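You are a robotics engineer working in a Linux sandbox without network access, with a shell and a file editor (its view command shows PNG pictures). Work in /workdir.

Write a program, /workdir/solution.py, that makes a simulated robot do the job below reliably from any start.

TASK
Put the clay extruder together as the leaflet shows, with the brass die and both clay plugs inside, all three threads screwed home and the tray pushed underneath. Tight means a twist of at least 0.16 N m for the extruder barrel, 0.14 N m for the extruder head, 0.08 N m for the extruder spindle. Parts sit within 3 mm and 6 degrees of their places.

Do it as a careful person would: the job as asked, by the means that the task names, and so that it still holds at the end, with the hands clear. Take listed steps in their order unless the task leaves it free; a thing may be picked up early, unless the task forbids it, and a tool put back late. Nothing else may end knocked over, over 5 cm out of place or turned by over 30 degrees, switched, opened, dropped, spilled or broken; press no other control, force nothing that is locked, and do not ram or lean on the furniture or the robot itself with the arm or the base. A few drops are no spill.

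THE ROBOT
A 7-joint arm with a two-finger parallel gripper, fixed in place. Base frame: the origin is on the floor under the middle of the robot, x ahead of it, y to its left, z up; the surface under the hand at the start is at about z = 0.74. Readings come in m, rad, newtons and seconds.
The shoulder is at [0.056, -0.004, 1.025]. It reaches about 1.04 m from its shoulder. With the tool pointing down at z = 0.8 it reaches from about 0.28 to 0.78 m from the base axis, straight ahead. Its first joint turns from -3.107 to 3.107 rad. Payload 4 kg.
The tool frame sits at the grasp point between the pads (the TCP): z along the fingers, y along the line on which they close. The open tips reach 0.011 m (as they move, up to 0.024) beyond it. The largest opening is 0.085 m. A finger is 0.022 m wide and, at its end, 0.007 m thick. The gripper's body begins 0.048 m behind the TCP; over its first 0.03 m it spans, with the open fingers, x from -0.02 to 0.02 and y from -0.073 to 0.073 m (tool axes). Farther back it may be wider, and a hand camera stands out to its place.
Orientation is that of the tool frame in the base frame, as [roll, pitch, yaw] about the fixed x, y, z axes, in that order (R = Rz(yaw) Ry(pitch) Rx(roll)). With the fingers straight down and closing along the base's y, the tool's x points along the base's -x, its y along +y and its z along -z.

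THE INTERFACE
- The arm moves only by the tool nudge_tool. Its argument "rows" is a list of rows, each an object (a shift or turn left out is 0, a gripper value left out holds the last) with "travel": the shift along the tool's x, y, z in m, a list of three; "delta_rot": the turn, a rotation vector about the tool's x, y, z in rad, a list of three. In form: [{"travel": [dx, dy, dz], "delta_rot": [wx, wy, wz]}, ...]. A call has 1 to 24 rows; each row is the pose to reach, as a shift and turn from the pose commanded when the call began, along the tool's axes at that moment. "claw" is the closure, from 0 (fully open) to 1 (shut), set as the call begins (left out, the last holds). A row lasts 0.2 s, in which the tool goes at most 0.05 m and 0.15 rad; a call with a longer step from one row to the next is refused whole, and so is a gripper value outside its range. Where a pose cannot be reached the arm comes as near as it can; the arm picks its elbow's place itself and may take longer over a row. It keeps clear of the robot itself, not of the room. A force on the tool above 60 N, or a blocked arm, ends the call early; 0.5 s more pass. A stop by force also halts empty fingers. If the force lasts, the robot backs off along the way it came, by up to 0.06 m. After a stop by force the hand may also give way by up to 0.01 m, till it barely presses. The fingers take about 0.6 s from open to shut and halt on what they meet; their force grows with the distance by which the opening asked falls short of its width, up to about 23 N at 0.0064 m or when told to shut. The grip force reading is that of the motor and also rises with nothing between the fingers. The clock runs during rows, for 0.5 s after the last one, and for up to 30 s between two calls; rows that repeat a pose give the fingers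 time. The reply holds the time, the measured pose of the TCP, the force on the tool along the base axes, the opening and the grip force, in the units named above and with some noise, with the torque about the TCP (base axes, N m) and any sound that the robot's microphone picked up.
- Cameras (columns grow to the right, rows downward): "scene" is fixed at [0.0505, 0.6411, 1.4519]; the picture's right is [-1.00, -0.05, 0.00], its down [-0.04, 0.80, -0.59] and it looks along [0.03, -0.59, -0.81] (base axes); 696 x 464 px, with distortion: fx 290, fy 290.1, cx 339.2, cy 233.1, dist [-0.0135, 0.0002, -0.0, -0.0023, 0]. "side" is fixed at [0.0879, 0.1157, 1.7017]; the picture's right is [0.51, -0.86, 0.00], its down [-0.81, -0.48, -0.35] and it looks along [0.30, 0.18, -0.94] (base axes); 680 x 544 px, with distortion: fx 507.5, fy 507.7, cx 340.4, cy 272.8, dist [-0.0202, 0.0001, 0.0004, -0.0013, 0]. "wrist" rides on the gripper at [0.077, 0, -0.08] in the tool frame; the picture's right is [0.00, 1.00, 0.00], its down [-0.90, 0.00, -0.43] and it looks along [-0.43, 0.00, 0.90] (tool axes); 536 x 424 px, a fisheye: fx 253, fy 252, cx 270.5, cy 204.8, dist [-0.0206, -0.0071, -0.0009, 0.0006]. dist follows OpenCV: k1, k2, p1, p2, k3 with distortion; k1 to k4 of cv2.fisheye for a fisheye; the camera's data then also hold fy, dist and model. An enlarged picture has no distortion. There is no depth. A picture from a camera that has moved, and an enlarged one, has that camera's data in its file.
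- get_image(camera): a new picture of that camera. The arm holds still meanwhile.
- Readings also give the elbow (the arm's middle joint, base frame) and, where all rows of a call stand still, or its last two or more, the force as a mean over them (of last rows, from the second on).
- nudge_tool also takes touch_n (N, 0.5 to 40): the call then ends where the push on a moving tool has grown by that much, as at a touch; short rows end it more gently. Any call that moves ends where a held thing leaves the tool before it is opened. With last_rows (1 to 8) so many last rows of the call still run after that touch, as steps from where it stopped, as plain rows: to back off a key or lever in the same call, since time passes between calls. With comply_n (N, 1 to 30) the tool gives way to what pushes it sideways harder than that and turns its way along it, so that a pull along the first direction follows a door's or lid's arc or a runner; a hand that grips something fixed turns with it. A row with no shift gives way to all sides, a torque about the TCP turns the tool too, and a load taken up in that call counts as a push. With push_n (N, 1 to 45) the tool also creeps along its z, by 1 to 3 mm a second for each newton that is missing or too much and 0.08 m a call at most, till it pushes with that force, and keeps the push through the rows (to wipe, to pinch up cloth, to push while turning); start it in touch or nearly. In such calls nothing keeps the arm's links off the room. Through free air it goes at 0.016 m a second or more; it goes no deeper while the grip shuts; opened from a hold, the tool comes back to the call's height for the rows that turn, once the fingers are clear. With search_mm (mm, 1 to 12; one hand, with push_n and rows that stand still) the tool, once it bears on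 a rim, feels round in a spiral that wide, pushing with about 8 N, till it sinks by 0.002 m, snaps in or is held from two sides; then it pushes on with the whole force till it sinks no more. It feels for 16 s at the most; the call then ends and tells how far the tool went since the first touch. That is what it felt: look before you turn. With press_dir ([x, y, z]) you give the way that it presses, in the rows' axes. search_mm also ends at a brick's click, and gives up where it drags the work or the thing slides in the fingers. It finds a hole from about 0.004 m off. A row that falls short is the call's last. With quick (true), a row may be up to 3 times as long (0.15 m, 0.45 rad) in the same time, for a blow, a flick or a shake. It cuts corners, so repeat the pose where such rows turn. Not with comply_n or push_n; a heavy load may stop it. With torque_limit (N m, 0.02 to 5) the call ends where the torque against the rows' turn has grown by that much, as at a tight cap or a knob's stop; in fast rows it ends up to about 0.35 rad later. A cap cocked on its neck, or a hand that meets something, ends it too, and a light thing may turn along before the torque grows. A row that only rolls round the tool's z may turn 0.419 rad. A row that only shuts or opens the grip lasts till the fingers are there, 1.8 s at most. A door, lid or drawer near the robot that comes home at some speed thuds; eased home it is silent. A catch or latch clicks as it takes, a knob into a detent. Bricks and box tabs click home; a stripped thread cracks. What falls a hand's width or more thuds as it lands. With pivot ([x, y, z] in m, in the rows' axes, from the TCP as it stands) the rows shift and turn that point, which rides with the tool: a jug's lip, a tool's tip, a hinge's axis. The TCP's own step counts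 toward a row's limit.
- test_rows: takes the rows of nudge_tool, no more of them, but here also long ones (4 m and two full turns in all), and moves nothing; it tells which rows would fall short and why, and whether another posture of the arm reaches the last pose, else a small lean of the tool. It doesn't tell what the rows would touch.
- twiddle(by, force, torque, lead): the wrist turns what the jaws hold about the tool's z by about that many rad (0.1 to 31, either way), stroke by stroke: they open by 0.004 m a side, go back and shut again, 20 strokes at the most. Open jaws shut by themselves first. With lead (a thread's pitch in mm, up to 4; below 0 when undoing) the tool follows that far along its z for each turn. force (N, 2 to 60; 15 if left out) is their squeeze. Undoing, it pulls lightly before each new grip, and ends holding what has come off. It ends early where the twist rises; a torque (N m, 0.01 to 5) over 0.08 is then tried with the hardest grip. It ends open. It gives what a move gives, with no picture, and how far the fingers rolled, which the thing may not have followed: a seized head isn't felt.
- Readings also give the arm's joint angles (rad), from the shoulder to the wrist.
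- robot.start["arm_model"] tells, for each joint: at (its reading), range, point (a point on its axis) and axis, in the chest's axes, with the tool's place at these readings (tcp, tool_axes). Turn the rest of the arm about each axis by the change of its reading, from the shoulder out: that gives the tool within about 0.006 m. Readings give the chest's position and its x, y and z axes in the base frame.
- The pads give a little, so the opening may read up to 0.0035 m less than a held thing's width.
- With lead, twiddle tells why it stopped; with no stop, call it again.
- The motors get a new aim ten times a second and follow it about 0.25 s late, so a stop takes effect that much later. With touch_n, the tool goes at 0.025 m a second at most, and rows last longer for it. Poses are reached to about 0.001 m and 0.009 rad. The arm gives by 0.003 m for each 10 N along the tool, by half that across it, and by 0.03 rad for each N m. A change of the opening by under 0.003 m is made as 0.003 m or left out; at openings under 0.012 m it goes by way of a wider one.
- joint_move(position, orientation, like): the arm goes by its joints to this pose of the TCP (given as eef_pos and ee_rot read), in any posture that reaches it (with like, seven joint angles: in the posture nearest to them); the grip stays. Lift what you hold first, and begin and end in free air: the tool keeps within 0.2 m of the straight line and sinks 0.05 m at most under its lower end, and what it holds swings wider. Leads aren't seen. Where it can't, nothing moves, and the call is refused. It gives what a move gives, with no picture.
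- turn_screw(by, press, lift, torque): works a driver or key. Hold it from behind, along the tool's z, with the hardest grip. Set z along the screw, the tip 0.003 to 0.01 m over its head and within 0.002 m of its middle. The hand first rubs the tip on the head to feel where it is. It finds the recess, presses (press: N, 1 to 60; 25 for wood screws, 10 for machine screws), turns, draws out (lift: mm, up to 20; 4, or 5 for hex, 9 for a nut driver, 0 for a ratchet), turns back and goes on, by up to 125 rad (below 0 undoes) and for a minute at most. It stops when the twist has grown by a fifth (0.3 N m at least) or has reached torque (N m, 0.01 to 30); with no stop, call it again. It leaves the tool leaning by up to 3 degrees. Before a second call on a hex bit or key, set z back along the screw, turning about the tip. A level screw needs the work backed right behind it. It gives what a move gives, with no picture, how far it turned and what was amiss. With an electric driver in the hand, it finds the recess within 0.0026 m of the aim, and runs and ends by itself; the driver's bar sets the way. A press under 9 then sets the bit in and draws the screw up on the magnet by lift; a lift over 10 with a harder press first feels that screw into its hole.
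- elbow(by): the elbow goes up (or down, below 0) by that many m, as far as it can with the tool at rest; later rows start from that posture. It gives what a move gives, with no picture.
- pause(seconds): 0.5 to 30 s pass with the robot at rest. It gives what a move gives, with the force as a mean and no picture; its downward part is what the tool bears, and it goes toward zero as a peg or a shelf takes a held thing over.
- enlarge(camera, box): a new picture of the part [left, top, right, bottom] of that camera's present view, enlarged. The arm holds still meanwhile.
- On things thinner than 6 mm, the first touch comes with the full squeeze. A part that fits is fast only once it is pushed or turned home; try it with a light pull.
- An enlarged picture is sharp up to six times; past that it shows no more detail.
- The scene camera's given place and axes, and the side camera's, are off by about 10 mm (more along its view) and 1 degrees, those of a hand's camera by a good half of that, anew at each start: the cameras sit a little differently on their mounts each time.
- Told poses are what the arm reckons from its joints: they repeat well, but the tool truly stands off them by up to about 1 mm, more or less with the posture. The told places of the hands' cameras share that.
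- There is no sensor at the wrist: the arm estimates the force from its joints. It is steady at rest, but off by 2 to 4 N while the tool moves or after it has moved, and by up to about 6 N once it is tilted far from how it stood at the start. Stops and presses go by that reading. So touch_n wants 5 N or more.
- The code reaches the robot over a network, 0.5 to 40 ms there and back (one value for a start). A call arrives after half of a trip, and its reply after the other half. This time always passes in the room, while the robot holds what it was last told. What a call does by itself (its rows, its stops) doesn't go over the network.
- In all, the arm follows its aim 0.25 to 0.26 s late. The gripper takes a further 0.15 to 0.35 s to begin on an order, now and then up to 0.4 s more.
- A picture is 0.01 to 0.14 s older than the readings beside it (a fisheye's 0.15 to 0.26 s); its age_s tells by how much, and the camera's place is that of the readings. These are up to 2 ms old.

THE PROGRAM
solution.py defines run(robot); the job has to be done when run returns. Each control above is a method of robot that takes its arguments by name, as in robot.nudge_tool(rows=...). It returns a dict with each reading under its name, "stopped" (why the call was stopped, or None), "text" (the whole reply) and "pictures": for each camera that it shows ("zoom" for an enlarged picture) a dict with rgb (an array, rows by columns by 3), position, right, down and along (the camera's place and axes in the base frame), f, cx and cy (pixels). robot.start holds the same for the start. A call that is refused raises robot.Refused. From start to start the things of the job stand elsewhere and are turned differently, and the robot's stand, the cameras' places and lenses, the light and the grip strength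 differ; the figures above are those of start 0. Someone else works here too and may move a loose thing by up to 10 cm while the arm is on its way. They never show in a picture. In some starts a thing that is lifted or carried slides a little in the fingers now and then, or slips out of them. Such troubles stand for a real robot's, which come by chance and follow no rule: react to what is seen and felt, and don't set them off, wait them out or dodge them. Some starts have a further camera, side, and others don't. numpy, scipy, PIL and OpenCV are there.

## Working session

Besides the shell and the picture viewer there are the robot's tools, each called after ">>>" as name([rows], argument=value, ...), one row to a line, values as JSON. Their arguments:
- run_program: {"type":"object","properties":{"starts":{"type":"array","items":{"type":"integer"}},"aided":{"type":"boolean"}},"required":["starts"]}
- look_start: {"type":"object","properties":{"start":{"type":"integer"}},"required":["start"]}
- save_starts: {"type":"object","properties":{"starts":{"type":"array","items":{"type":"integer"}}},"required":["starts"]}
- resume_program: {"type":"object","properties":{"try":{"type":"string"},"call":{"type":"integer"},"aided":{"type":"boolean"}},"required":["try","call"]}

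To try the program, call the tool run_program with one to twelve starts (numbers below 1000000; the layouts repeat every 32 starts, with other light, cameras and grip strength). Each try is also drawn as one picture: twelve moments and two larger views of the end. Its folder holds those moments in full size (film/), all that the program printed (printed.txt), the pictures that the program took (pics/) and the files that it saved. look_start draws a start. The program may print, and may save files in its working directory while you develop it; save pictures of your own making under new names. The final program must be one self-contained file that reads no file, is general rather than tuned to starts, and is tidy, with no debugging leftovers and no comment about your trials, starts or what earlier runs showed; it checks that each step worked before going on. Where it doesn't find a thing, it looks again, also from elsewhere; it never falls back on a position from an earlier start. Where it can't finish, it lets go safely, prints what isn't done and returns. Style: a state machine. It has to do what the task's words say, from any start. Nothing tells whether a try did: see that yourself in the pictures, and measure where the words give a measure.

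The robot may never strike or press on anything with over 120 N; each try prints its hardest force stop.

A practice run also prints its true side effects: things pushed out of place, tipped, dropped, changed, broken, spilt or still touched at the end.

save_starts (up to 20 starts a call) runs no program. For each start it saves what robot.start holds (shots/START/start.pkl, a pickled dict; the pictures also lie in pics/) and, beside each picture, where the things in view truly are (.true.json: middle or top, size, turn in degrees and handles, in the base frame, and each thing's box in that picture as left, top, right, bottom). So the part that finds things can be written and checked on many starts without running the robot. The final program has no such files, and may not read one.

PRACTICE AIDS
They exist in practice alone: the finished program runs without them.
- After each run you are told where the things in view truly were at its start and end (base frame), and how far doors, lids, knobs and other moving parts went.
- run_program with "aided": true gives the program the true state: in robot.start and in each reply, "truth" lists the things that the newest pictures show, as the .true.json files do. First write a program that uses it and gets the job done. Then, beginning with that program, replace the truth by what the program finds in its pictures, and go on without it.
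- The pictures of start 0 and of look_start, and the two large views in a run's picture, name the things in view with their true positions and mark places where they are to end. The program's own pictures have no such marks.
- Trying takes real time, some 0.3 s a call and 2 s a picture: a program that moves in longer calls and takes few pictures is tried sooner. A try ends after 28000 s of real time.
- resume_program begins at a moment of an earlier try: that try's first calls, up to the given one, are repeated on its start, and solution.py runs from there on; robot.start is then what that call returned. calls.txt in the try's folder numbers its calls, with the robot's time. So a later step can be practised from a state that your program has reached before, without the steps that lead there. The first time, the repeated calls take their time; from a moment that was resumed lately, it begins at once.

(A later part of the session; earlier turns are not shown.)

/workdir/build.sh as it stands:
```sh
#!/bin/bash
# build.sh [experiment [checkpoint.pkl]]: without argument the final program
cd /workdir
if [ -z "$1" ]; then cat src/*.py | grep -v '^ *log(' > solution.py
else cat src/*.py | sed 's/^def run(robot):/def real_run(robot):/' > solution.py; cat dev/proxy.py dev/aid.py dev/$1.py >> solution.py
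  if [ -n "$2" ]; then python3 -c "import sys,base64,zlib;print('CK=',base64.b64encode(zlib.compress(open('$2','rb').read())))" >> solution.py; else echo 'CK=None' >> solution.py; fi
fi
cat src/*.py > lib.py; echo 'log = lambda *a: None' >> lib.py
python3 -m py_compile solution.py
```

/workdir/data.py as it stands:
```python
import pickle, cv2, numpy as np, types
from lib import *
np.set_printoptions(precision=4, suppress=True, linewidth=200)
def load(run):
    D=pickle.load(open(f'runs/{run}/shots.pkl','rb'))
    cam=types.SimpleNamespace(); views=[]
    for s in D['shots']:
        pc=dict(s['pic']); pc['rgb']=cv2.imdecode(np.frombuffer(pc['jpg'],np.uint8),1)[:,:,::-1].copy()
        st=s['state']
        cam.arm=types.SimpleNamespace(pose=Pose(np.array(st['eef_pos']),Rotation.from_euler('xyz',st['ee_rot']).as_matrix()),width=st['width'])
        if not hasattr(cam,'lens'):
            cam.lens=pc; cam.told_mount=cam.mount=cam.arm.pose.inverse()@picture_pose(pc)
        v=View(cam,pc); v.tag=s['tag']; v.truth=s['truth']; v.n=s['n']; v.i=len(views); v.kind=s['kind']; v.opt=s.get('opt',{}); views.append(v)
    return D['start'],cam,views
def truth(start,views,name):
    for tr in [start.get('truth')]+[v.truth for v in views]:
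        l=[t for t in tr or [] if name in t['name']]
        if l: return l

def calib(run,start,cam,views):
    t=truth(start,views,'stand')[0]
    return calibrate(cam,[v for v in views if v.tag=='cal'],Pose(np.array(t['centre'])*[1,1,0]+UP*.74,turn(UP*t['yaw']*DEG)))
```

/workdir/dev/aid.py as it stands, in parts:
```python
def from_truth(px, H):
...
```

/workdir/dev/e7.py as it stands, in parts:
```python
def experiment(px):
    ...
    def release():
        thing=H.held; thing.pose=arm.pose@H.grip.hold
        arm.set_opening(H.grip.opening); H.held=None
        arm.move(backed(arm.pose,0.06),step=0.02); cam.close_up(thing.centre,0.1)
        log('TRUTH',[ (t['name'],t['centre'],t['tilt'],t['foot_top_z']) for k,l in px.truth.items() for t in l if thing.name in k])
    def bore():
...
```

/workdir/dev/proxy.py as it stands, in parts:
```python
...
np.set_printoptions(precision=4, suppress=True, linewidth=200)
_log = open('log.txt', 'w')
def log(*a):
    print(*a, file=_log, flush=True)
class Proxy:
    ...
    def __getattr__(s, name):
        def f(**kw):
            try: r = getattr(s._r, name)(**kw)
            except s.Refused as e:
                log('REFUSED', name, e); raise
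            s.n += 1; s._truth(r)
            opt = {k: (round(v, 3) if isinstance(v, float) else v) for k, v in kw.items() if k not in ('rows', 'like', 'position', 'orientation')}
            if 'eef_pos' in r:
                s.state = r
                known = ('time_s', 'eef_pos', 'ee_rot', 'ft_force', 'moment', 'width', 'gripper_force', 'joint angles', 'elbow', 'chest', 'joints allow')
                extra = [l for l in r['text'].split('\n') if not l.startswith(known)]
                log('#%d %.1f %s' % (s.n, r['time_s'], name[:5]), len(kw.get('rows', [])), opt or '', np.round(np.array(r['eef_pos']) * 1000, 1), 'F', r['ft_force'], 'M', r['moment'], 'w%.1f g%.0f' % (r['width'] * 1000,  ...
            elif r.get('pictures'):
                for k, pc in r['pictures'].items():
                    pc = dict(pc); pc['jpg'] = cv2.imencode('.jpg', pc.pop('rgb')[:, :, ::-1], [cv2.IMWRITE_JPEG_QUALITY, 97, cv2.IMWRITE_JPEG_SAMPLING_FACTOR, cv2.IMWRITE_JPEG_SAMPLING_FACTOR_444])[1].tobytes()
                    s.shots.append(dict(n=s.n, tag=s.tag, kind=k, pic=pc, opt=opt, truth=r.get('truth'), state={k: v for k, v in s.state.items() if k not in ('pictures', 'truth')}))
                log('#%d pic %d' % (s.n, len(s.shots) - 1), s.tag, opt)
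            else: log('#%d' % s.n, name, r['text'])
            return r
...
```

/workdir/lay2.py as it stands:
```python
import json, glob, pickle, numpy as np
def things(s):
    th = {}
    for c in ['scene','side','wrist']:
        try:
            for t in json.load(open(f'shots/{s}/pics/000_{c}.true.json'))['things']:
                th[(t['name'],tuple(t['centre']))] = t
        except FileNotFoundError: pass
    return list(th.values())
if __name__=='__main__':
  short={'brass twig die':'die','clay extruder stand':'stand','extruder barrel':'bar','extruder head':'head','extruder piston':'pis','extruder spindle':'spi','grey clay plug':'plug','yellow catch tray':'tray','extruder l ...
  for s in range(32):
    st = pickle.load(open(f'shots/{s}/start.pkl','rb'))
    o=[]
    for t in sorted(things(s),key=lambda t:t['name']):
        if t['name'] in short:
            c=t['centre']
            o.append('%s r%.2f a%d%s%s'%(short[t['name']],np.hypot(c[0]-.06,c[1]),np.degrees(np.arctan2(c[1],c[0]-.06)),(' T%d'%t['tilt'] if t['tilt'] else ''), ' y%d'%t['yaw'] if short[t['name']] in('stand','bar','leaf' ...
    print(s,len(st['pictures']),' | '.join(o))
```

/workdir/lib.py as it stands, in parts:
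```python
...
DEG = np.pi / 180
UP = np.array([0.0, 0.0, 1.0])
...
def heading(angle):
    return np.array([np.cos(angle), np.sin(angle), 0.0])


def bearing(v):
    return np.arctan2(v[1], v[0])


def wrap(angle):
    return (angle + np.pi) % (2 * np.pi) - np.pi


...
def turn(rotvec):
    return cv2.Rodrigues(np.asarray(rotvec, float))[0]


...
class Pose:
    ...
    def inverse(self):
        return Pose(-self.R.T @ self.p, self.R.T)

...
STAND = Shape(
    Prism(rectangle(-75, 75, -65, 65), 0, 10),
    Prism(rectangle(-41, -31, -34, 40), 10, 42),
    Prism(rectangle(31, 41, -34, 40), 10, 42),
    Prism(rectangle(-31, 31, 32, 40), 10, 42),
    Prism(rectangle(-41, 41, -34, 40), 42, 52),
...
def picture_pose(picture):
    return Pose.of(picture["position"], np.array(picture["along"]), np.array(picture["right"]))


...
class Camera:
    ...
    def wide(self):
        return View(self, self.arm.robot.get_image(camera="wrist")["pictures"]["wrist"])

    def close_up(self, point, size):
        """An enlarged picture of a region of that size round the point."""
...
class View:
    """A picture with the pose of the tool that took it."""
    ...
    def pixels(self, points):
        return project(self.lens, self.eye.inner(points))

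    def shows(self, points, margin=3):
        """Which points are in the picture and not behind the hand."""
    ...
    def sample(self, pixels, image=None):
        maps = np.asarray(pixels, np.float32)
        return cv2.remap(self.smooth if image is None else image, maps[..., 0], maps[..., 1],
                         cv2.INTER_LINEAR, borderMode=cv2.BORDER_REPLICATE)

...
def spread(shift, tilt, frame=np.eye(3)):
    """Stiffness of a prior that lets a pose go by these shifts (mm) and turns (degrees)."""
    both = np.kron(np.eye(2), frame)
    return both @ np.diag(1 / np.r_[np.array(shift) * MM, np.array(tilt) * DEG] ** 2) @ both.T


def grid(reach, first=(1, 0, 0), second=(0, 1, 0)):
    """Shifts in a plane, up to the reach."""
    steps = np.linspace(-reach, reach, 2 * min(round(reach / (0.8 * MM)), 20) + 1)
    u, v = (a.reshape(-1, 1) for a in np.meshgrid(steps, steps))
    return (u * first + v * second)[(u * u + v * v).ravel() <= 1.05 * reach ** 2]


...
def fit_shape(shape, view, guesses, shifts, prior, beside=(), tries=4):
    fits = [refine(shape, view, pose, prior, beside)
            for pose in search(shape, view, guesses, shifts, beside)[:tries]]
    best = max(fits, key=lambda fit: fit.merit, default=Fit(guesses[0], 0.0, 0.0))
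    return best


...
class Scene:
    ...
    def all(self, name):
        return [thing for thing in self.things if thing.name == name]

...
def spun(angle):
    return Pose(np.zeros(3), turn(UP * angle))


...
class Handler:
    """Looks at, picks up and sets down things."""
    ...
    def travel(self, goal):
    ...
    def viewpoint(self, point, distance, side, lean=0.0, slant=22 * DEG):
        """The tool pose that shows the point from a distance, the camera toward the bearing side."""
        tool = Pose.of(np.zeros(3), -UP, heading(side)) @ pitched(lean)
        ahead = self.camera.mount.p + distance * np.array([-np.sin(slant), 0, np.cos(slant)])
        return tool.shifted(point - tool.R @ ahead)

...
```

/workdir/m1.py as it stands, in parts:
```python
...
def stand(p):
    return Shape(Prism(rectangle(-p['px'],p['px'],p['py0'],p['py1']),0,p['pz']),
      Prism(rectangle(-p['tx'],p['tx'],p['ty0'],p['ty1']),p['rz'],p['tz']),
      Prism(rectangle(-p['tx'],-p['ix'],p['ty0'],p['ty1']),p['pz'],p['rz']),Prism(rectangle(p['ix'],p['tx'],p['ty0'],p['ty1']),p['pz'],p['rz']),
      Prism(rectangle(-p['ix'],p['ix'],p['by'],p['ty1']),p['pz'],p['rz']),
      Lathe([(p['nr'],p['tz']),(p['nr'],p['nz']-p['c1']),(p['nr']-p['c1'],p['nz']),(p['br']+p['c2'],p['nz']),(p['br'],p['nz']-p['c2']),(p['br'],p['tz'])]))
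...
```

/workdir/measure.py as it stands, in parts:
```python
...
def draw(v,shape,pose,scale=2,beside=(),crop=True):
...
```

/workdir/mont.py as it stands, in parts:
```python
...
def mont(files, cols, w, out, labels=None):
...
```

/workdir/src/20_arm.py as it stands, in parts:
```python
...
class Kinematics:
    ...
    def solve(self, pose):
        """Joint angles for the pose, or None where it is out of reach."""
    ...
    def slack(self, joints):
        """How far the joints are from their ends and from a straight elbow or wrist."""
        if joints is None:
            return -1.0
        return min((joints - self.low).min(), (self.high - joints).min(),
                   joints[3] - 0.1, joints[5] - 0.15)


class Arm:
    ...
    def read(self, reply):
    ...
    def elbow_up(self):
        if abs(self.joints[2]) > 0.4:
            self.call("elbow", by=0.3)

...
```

View /workdir/v/a.png

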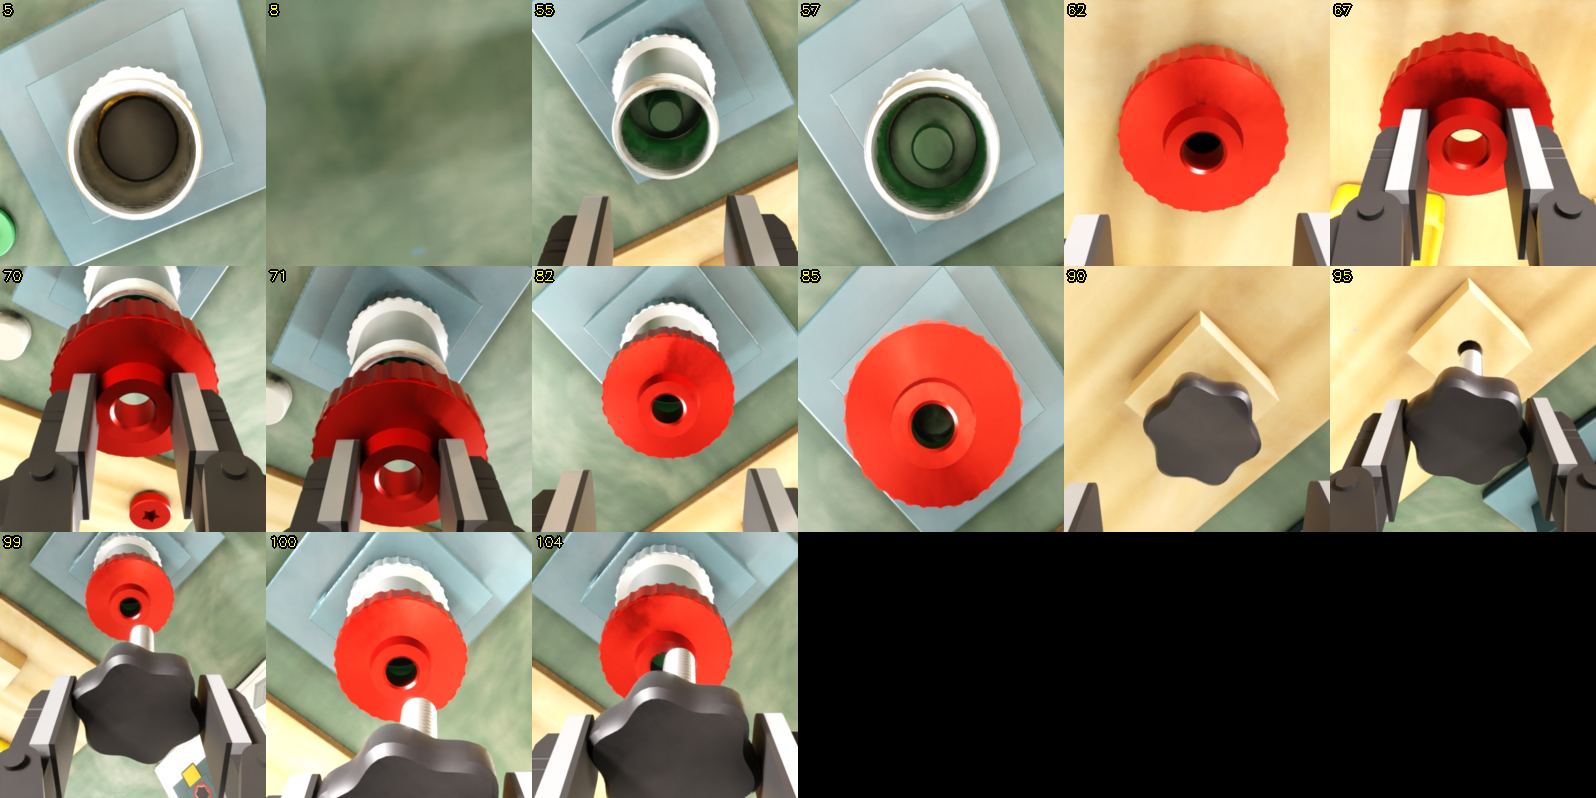

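```bash
cd /workdir
python3 - <<'E'
s=open('dev/proxy.py').read()
s=s.replace("log('#%d %.1f %s' % (s.n, r['time_s'], name[:5])","log('#%d %.1f/%d %s' % (s.n, r['time_s'], time.time() - _t0, name[:5])").replace("_log = open","_t0 = time.time()\n_log = open")
open('dev/proxy.py','w').write(s)
E
cat > dev/e8.py <<'E'
def experiment(px):
    H=Handler(px); arm=H.arm; cam=H.camera; K=arm.kinematics; PL=H.planner; sc=H.scene
    arm.elbow_up(); az0=bearing(arm.pose.p-K.base); done=set()
    for k in range(3):
        az=az0+k*34*DEG; px.tag='survey'
        H.travel(H.viewpoint(K.base+0.57*heading(az)+UP*0.74,0.48,az,12*DEG,12*DEG)); cam.wide()
        for n,l in list(px.truth.items()):
            if any(w in n for w in('board','leaflet','shirt','cloth')): continue
            for t in l:
                c=np.array(t['centre']); d=wrap(bearing(c-K.base)-az)/DEG
                if tuple(c) not in done and (d<17 or k==2):
                    done.add(tuple(c)); px.tag=n+'|%.4f,%.4f,%.4f'%tuple(c); cam.close_up(c,max(t['size'])*1.5+.03)
    from_truth(px,H); stand=sc.all('stand')[0]; az=bearing(stand.pose.p-K.base)
    px.tag='cal'
    for d,dist in ((100,0.2),(35,0.26),(-35,0.2),(-100,0.26)):
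        for lean in (0,10,20,30):
            P=H.viewpoint(stand.centre,dist,az+d*DEG); P=Pose(stand.centre,turn(lean*DEG*heading(az-np.pi/2)))@Pose(-stand.centre)@P
            if K.slack(K.solve(P))>.15: break
        H.travel(P); cam.close_up(stand.centre,0.21)
E
./build.sh e8
```

```text
(no output)
```

>>> run_program(starts=[103,108,110,111,117,120], aided=true)

```text
start 103: the program ran to its end; ended at 26 s after 30 calls; force stops 0; side effects: none; picture: runs/012_start103/film.png
truly, at the start (base frame, m): clay extruder stand middle [0.439, 0.376, 0.772], turned -49.0 degrees; brass twig die middle [0.323, 0.575, 0.759], turned -172.0 degrees; grey clay plug middle [0.48, 0.511, 0.751], turned 161.0 degrees; grey clay plug middle [0.226, 0.54, 0.763], turned 131.0 degrees; extruder piston middle [0.338, 0.301, 0.752], turned 169.0 degrees; yellow catch tray middle [0.704, 0.133, 0.762], turned -48.0 degrees; extruder barrel middle [0.727, 0.298, 0.773], turned 42.0 degrees; extruder head middle [0.493, 0.22, 0.762], turned 8.0 degrees; extruder spindle middle [0.588, 0.203, 0.785], turned -48.0 degrees; extruder ware board middle [0.635, 0.151, 0.761], turned -48.0 degrees
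truly, at the end (base frame, m): clay extruder stand middle [0.439, 0.376, 0.772], turned -49.0 degrees; brass twig die middle [0.323, 0.575, 0.759], turned -172.0 degrees; grey clay plug middle [0.48, 0.511, 0.751], turned 161.0 degrees; grey clay plug middle [0.226, 0.54, 0.763], turned 131.0 degrees; extruder piston middle [0.338, 0.301, 0.752], turned 169.0 degrees; yellow catch tray middle [0.704, 0.133, 0.762], turned -48.0 degrees; extruder barrel middle [0.727, 0.298, 0.773], turned 42.0 degrees; extruder head middle [0.493, 0.22, 0.762], turned 8.0 degrees; extruder spindle middle [0.588, 0.203, 0.785], turned -48.0 degrees; red star die middle [0.213, 0.417, 0.759], turned -49.0 degrees; extruder ware board middle [0.635, 0.151, 0.761], turned -48.0 degrees; extruder leaflet middle [0.678, 0.595, 0.873], turned -39.0 degrees; die ware board middle [0.241, 0.553, 0.746], turned -49.0 degrees; blue ribbon die middle [0.103, 0.546, 0.759], turned -49.0 degrees

start 108: the program ran to its end; ended at 28 s after 30 calls; force stops 0; side effects: none; picture: runs/012_start108/film.png
truly, at the start (base frame, m): clay extruder stand middle [0.491, 0.354, 0.772], turned -51.0 degrees; brass twig die middle [0.181, 0.373, 0.752], turned -25.0 degrees; grey clay plug middle [0.339, 0.532, 0.763], turned -7.0 degrees; grey clay plug middle [0.279, 0.491, 0.763], turned 138.0 degrees; extruder piston middle [0.333, 0.412, 0.764], turned 22.0 degrees; yellow catch tray middle [0.739, 0.103, 0.762], turned -45.0 degrees; extruder barrel middle [0.573, 0.093, 0.777], turned 87.0 degrees; extruder head middle [0.672, -0.084, 0.761], turned 48.0 degrees; extruder spindle middle [0.619, 0.166, 0.785], turned -45.0 degrees; red star die middle [0.283,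 0.368, 0.759], turned -42.0 degrees; blue ribbon die middle [0.156, 0.481, 0.759], turned -42.0 degrees; die ware board middle [0.292, 0.506, 0.746], turned -42.0 degrees
truly, at the end (base frame, m): clay extruder stand middle [0.491, 0.354, 0.772], turned -51.0 degrees; brass twig die middle [0.181, 0.373, 0.752], turned -25.0 degrees; grey clay plug middle [0.339, 0.532, 0.763], turned -7.0 degrees; grey clay plug middle [0.279, 0.491, 0.763], turned 138.0 degrees; extruder piston middle [0.333, 0.412, 0.764], turned 22.0 degrees; yellow catch tray middle [0.739, 0.103, 0.762], turned -45.0 degrees; extruder barrel middle [0.573, 0.093, 0.777], turned 87.0 degrees; extruder head middle [0.672, -0.084, 0.761], turned 48.0 degrees; extruder spindle middle [0.619, 0.166, 0.785], turned -45.0 degrees; red star die middle [0.283, 0.368, 0.759], turned -42.0 degrees; extruder leaflet middle [0.721, 0.544, 0.873], turned -50.0 degrees; die ware board middle [0.292, 0.506, 0.746], turned -42.0 degrees; extruder ware board middle [0.668, 0.117, 0.761], turned -45.0 degrees; blue ribbon die middle [0.156, 0.481, 0.759], turned -42.0 degrees

start 110: the program ran to its end; ended at 24 s after 28 calls; force stops 0; side effects: none; picture: runs/012_start110/film.png
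truly, at the start (base frame, m): clay extruder stand middle [0.448, 0.527, 0.772], turned -48.0 degrees; brass twig die middle [0.446, 0.711, 0.759], turned -68.0 degrees; grey clay plug middle [0.287, 0.726, 0.763], turned 21.0 degrees; grey clay plug middle [0.231, 0.669, 0.763], turned 136.0 degrees; extruder piston middle [0.258, 0.426, 0.752], turned 108.0 degrees; yellow catch tray middle [0.704, 0.279, 0.762], turned -45.0 degrees; extruder barrel middle [0.367, 0.307, 0.766], turned -118.0 degrees; extruder head middle [0.557, 0.44, 0.76], turned -137.0 degrees; extruder spindle middle [0.583, 0.343, 0.785], turned -45.0 degrees; red star die middle [0.23, 0.545, 0.759], turned -44.0 degrees
truly, at the end (base frame, m): clay extruder stand middle [0.448, 0.527, 0.772], turned -48.0 degrees; brass twig die middle [0.446, 0.711, 0.759], turned -68.0 degrees; grey clay plug middle [0.287, 0.726, 0.763], turned 21.0 degrees; grey clay plug middle [0.231, 0.669, 0.763], turned 136.0 degrees; extruder piston middle [0.258, 0.426, 0.752], turned 108.0 degrees; yellow catch tray middle [0.704, 0.279, 0.762], turned -45.0 degrees; extruder barrel middle [0.367, 0.307, 0.766], turned -118.0 degrees; extruder head middle [0.557, 0.44, 0.76], turned -137.0 degrees; extruder spindle middle [0.583, 0.343, 0.785], turned -45.0 degrees; red star die middle [0.23, 0.545, 0.759], turned -44.0 degrees; extruder leaflet middle [0.67, 0.705, 0.873], turned -41.0 degrees; extruder ware board middle [0.633, 0.293, 0.761], turned -45.0 degrees; die ware board middle [0.245, 0.684, 0.746], turned -44.0 degrees; blue ribbon die middle [0.107, 0.663, 0.759], turned -44.0 degrees

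start 111: the program ran to its end; ended at 24 s after 28 calls; force stops 0; side effects: none; picture: runs/012_start111/film.png
truly, at the start (base frame, m): clay extruder stand middle [0.566, 0.403, 0.772], turned -33.0 degrees; brass twig die middle [0.471, 0.523, 0.754], turned -165.0 degrees; grey clay plug middle [0.416, 0.263, 0.751], turned 140.0 degrees; grey clay plug middle [0.336, 0.59, 0.763], turned 137.0 degrees; extruder piston middle [0.259, 0.624, 0.764], turned 27.0 degrees; yellow catch tray middle [0.81, 0.161, 0.762], turned -48.0 degrees; extruder barrel middle [0.745, 0.306, 0.777], turned 101.0 degrees; extruder head middle [0.642, 0.132, 0.765], turned 56.0 degrees; extruder spindle middle [0.693, 0.231, 0.785], turned -48.0 degrees; extruder ware board middle [0.74, 0.179, 0.761], turned -48.0 degrees; red star die middle [0.336, 0.466, 0.759], turned -43.0 degrees
truly, at the end (base frame, m): clay extruder stand middle [0.566, 0.403, 0.772], turned -33.0 degrees; brass twig die middle [0.471, 0.523, 0.754], turned -165.0 degrees; grey clay plug middle [0.416, 0.263, 0.751], turned 140.0 degrees; grey clay plug middle [0.336, 0.59, 0.763], turned 137.0 degrees; extruder piston middle [0.259, 0.624, 0.764], turned 27.0 degrees; yellow catch tray middle [0.81, 0.161, 0.762], turned -48.0 degrees; extruder barrel middle [0.745, 0.306, 0.777], turned 101.0 degrees; extruder head middle [0.642, 0.132, 0.765], turned 56.0 degrees; extruder spindle middle [0.693, 0.231, 0.785], turned -48.0 degrees; extruder leaflet middle [0.784, 0.593, 0.873], turned -40.0 degrees; red star die middle [0.336, 0.466, 0.759], turned -43.0 degrees; extruder ware board middle [0.74, 0.179, 0.761], turned -48.0 degrees; die ware board middle [0.35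, 0.604, 0.746], turned -43.0 degrees; blue ribbon die middle [0.213, 0.583, 0.759], turned -43.0 degrees

start 117: the program ran to its end; ended at 27 s after 29 calls; force stops 0; side effects: none; picture: runs/012_start117/film.png
truly, at the start (base frame, m): clay extruder stand middle [0.585, 0.491, 0.772], turned -48.0 degrees; brass twig die middle [0.282, 0.484, 0.75], turned -40.0 degrees; grey clay plug middle [0.412, 0.453, 0.751], turned 82.0 degrees; grey clay plug middle [0.345, 0.64, 0.763], turned 136.0 degrees; extruder piston middle [0.432, 0.34, 0.752], turned 96.0 degrees; yellow catch tray middle [0.8, 0.242, 0.762], turned -49.0 degrees; extruder barrel middle [0.691, 0.186, 0.777], turned -62.0 degrees; extruder head middle [0.622, 0.279, 0.765], turned 57.0 degrees; extruder spindle middle [0.685, 0.314, 0.785], turned -49.0 degrees; red star die middle [0.344, 0.516, 0.759], turned -44.0 degrees; extruder ware board middle [0.73, 0.261, 0.761], turned -49.0 degrees; die ware board middle [0.359, 0.654, 0.746], turned -44.0 degrees
truly, at the end (base frame, m): clay extruder stand middle [0.585, 0.491, 0.772], turned -48.0 degrees; brass twig die middle [0.282, 0.484, 0.75], turned -40.0 degrees; grey clay plug middle [0.412, 0.453, 0.751], turned 82.0 degrees; grey clay plug middle [0.345, 0.64, 0.763], turned 136.0 degrees; extruder piston middle [0.432, 0.34, 0.752], turned 96.0 degrees; yellow catch tray middle [0.8, 0.242, 0.762], turned -49.0 degrees; extruder barrel middle [0.691, 0.186, 0.777], turned -62.0 degrees; extruder head middle [0.622, 0.279, 0.765], turned 57.0 degrees; extruder spindle middle [0.685, 0.314, 0.785], turned -49.0 degrees; red star die middle [0.344, 0.516, 0.759], turned -44.0 degrees; extruder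 ware board middle [0.73, 0.261, 0.761], turned -49.0 degrees; extruder leaflet middle [0.765, 0.692, 0.873], turned -44.0 degrees; die ware board middle [0.359, 0.654, 0.746], turned -44.0 degrees; blue ribbon die middle [0.221, 0.634, 0.759], turned -44.0 degrees

start 120: the program ran to its end; ended at 24 s after 28 calls; force stops 0; side effects: none; picture: runs/012_start120/film.png
truly, at the start (base frame, m): clay extruder stand middle [0.466, 0.529, 0.772], turned -42.0 degrees; brass twig die middle [0.188, 0.494, 0.755], turned 136.0 degrees; grey clay plug middle [0.296, 0.73, 0.763], turned -103.0 degrees; grey clay plug middle [0.241, 0.656, 0.763], turned 132.0 degrees; extruder piston middle [0.298, 0.432, 0.752], turned -163.0 degrees; yellow catch tray middle [0.705, 0.271, 0.762], turned -51.0 degrees; extruder barrel middle [0.356, 0.351, 0.766], turned 102.0 degrees; extruder head middle [0.719, 0.163, 0.76], turned 111.0 degrees; extruder spindle middle [0.591, 0.346, 0.785], turned -51.0 degrees; extruder ware board middle [0.636, 0.292, 0.761], turned -51.0 degrees
truly, at the end (base frame, m): clay extruder stand middle [0.466, 0.529, 0.772], turned -42.0 degrees; brass twig die middle [0.188, 0.494, 0.755], turned 136.0 degrees; grey clay plug middle [0.296, 0.73, 0.763], turned -103.0 degrees; grey clay plug middle [0.241, 0.656, 0.763], turned 132.0 degrees; extruder piston middle [0.298, 0.432, 0.752], turned -163.0 degrees; yellow catch tray middle [0.705, 0.271, 0.762], turned -51.0 degrees; extruder barrel middle [0.356, 0.351, 0.766], turned 102.0 degrees; extruder head middle [0.719, 0.163, 0.76], turned 111.0 degrees; extruder spindle middle [0.591, 0.346, 0.785], turned -51.0 degrees; red star die middle [0.231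, 0.533, 0.759], turned -48.0 degrees; extruder leaflet middle [0.679, 0.729, 0.873], turned -44.0 degrees; extruder ware board middle [0.636, 0.292, 0.761], turned -51.0 degrees; die ware board middle [0.256, 0.669, 0.746], turned -48.0 degrees; blue ribbon die middle [0.117, 0.659, 0.759], turned -48.0 degrees
```

```bash
cd /workdir; for r in runs/01[2-7]*; do echo $r $(stat -c %y $r/log.txt | cut -c12-19) $(grep '^#' $r/log.txt | grep nudge | tail -1 | cut -c1-20); done
```

```text
runs/012_start103 04:38:14 #28 24.6/42 nudge 10
runs/012_start108 04:38:19 #28 27.0/45 nudge 10
runs/012_start110 04:38:34 #27 24.3/42 nudge 10
runs/012_start111 04:38:16 #27 24.4/42 nudge 10
runs/012_start117 04:38:35 #27 25.9/44 nudge 10
runs/012_start120 04:38:15 #27 23.9/42 nudge 10
```

```bash
cd /workdir; python3 - <<'E'
from measure import *
ims=[]
for s in (103,108,110,111,117,120):
    start,cam,views=load('012_start%d'%s)
    ims+=[v.rgb[:330,:,::-1].copy() for v in views if v.tag=='survey']
mont([ims[i] for i in (0,1,2,3,4,5,7,10,13,16,14,17)],3,536,'v/a.png')
E
```

```text
(no output)
```

View /workdir/v/a.png

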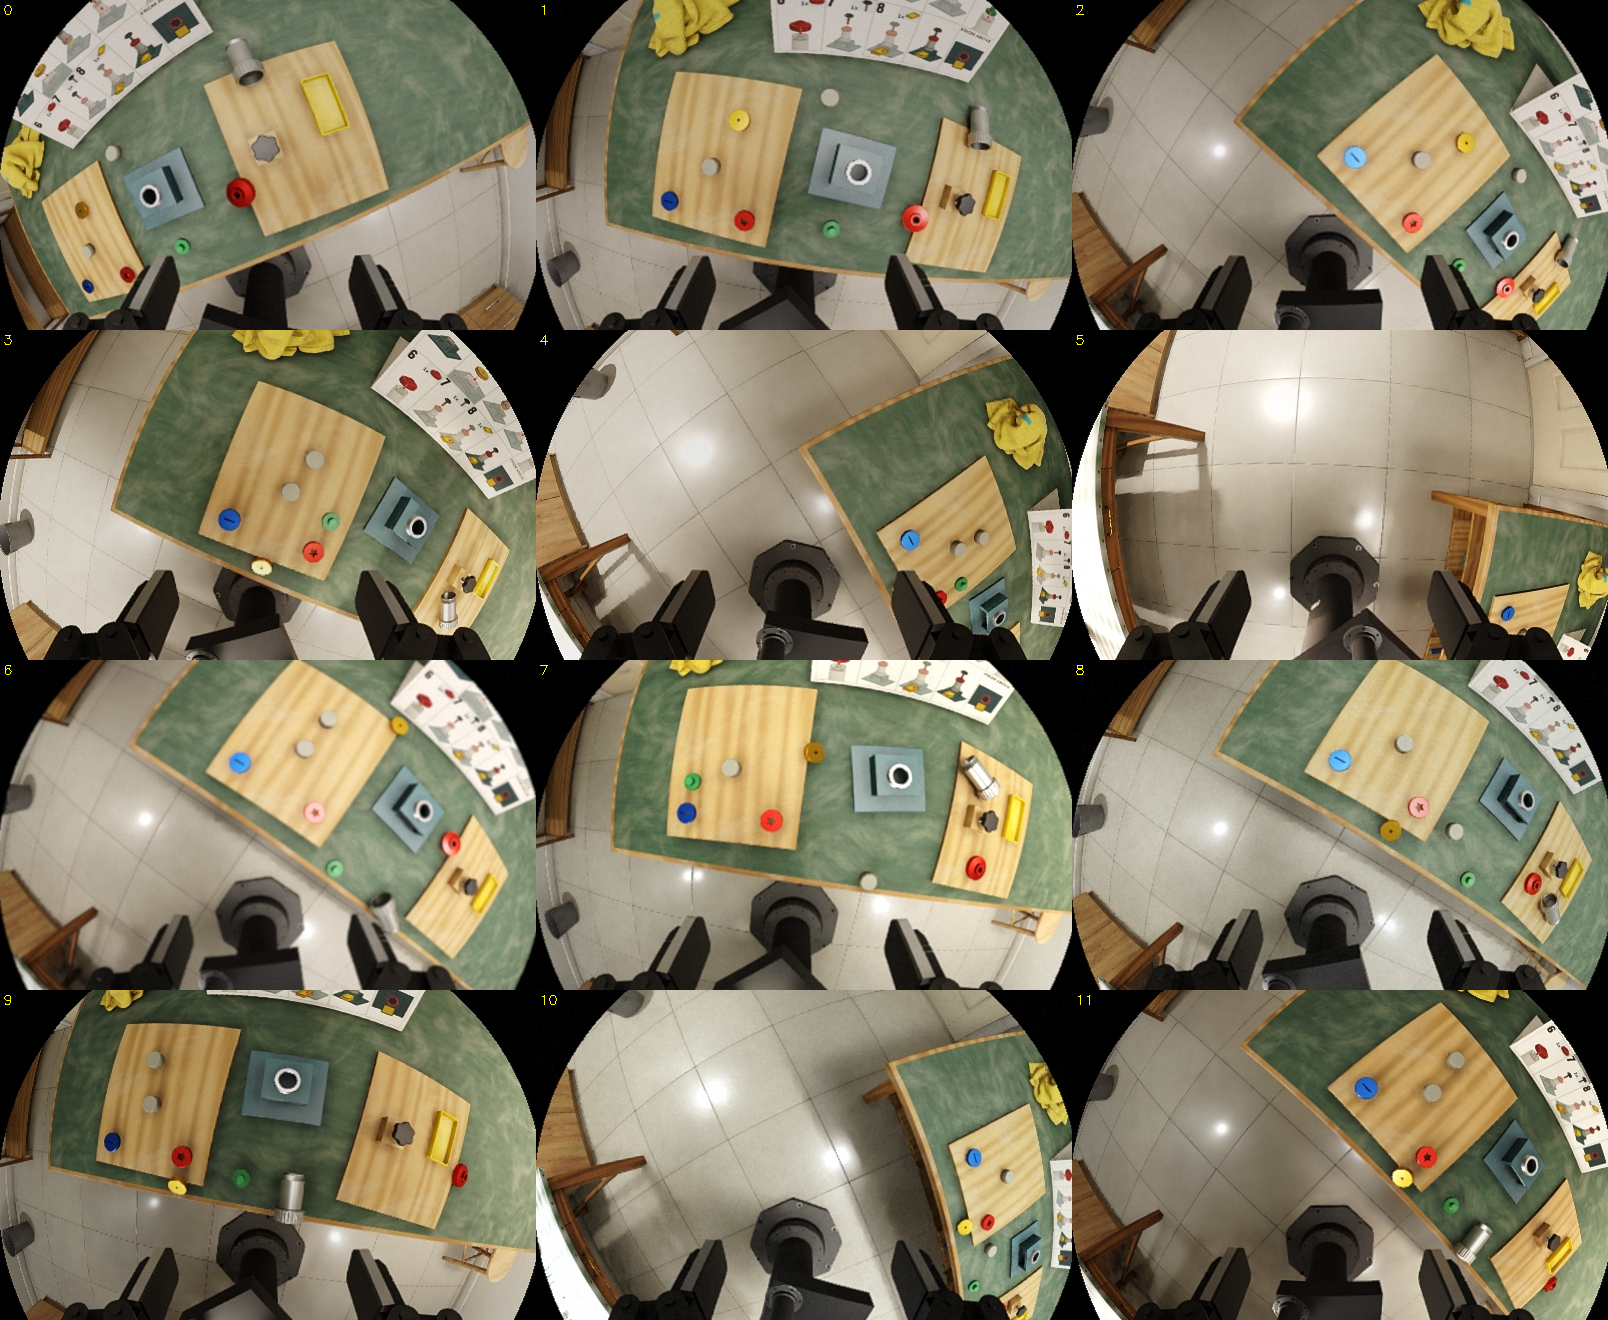

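```bash
cd /workdir && cat > cols.py <<'E'
from data import *; import json, collections
from lay2 import things
def lab(rgb):
    l=np.log(np.asarray(rgb,float)+8); return np.stack([l[...,0]-l[...,1],l[...,2]-l[...,1],l.mean(-1)],-1)
R=collections.defaultdict(list)
def take(v,T,s):
    def patch(c,r):
        g=grid(r)+c; g=g[v.shows(g)]
        if len(g)<20 or np.linalg.norm(v.pixels(c)-[268,212])>235: return None
        return np.median(lab(v.sample(v.pixels(g)[None])[0]),0)
    f=lab(v.smooth); green=(f[...,0]<-.08)&(f[...,1]<-.05)&(f[...,2]>3.5); wood=(f[...,0]>.05)&(f[...,0]<.35)&(f[...,1]<-.25)&(f[...,1]>-.7)&(f[...,2]>4.6)
    if green.sum()<3000 or wood.sum()<2000: return
    g,w=np.median(f[green],0),np.median(f[wood],0); R['green'].append(g); R['wood'].append(w); R['w-g'].append(w-g)
    for t in T:
        c=np.array(t['centre']); n=t['name']
        if 'board' in n or 'shirt' in n: continue
        c[2]=t['foot_top_z'][1]-.002 if 'barrel' not in n else c[2]+.01
        if 'stand' in n: c[2]=.76
        p=patch(c,.05 if 'stand' in n else .013)
        if p is not None: R[n].append(p-w)
for s in range(32):
    st=pickle.load(open(f'shots/{s}/start.pkl','rb')); pc=st['pictures']['wrist']
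    cam=types.SimpleNamespace(arm=types.SimpleNamespace(pose=Pose(np.array(st['eef_pos']),Rotation.from_euler('xyz',st['ee_rot']).as_matrix()),width=.085))
    cam.told_mount=cam.mount=cam.arm.pose.inverse()@picture_pose(pc); take(View(cam,pc),things(s),s)
for s in (103,108,110,111,117,120):
    start,cam,views=load('012_start%d'%s); calib('',start,cam,views)
    for v in views:
        if v.tag=='survey': take(v,v.truth,s)
for n,l in R.items():
    l=np.array(l); print('%-20s'%n[:20],len(l),*[np.round(np.percentile(l[:,k],[0,10,50,90,100]),2) for k in range(3)])
E
python3 cols.py
```

```text
Traceback (most recent call last):
  File "/workdir/cols.py", line 26, in <module>
    start,cam,views=load('012_start%d'%s); calib('',start,cam,views)
                                           ~~~~~^^^^^^^^^^^^^^^^^^^^
  File "/workdir/data.py", line 22, in calib
    return calibrate(cam,[v for v in views if v.tag=='cal'],Pose(np.array(t['centre'])*[1,1,0]+UP*.74,turn(UP*t['yaw']*DEG)))
  File "/workdir/lib.py", line 738, in calibrate
    raise Setback("the stand is not seen well enough to measure it")
lib.Setback: the stand is not seen well enough to measure it
```

```bash
cd /workdir && cat > m5.py <<'E'
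from measure import *
ims=[]
for s in (103,108,110,111,117,120):
    start,cam,views=load('012_start%d'%s); t=truth(start,views,'stand')[0]
    S=Pose(np.array(t['centre'])*[1,1,0]+UP*.74,turn(UP*t['yaw']*DEG)); o=[]
    for v in views:
        if v.tag=='cal':
            f=fit_shape(STAND,v,[S@spun(a*DEG) for a in (0,-2,2)],grid(.016),spread([6,6,5],[1,1,2])); o.append((round(f.support,2),*np.round((f.pose.p-S.p)*1000).tolist()))
            if f.support<.45: ims.append(draw(v,STAND,f.pose,1))
    print(s,[tuple(map(float,x)) for x in o])
mont(ims[:6],3,500,'v/a.png')
E
python3 m5.py
```

```text
103 [(0.66, -1.0, -6.0, -3.0), (0.65, -5.0, -1.0, -2.0), (0.69, -2.0, 3.0, -3.0), (0.67, 4.0, 3.0, -2.0)]
108 [(0.73, -7.0, 3.0, 0.0), (0.67, -1.0, 7.0, -2.0), (0.71, 6.0, 4.0, -1.0), (0.74, 5.0, -3.0, 1.0)]
110 [(0.33, 3.0, 2.0, -1.0), (0.4, -1.0, -12.0, -3.0), (0.31, -3.0, -0.0, -2.0), (0.32, -3.0, 7.0, 0.0)]
111 [(0.67, -4.0, -5.0, 1.0), (0.62, -6.0, 3.0, 2.0), (0.67, -1.0, 5.0, 2.0), (0.63, 5.0, 1.0, 0.0)]
117 [(0.62, 1.0, -0.0, -5.0), (0.68, 1.0, -3.0, -8.0), (0.76, -1.0, -1.0, -7.0), (0.67, -1.0, 1.0, -7.0)]
120 [(0.75, -1.0, -5.0, 1.0), (0.69, -6.0, -3.0, -0.0), (0.71, -4.0, 3.0, 0.0), (0.72, 1.0, 5.0, 0.0)]
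```

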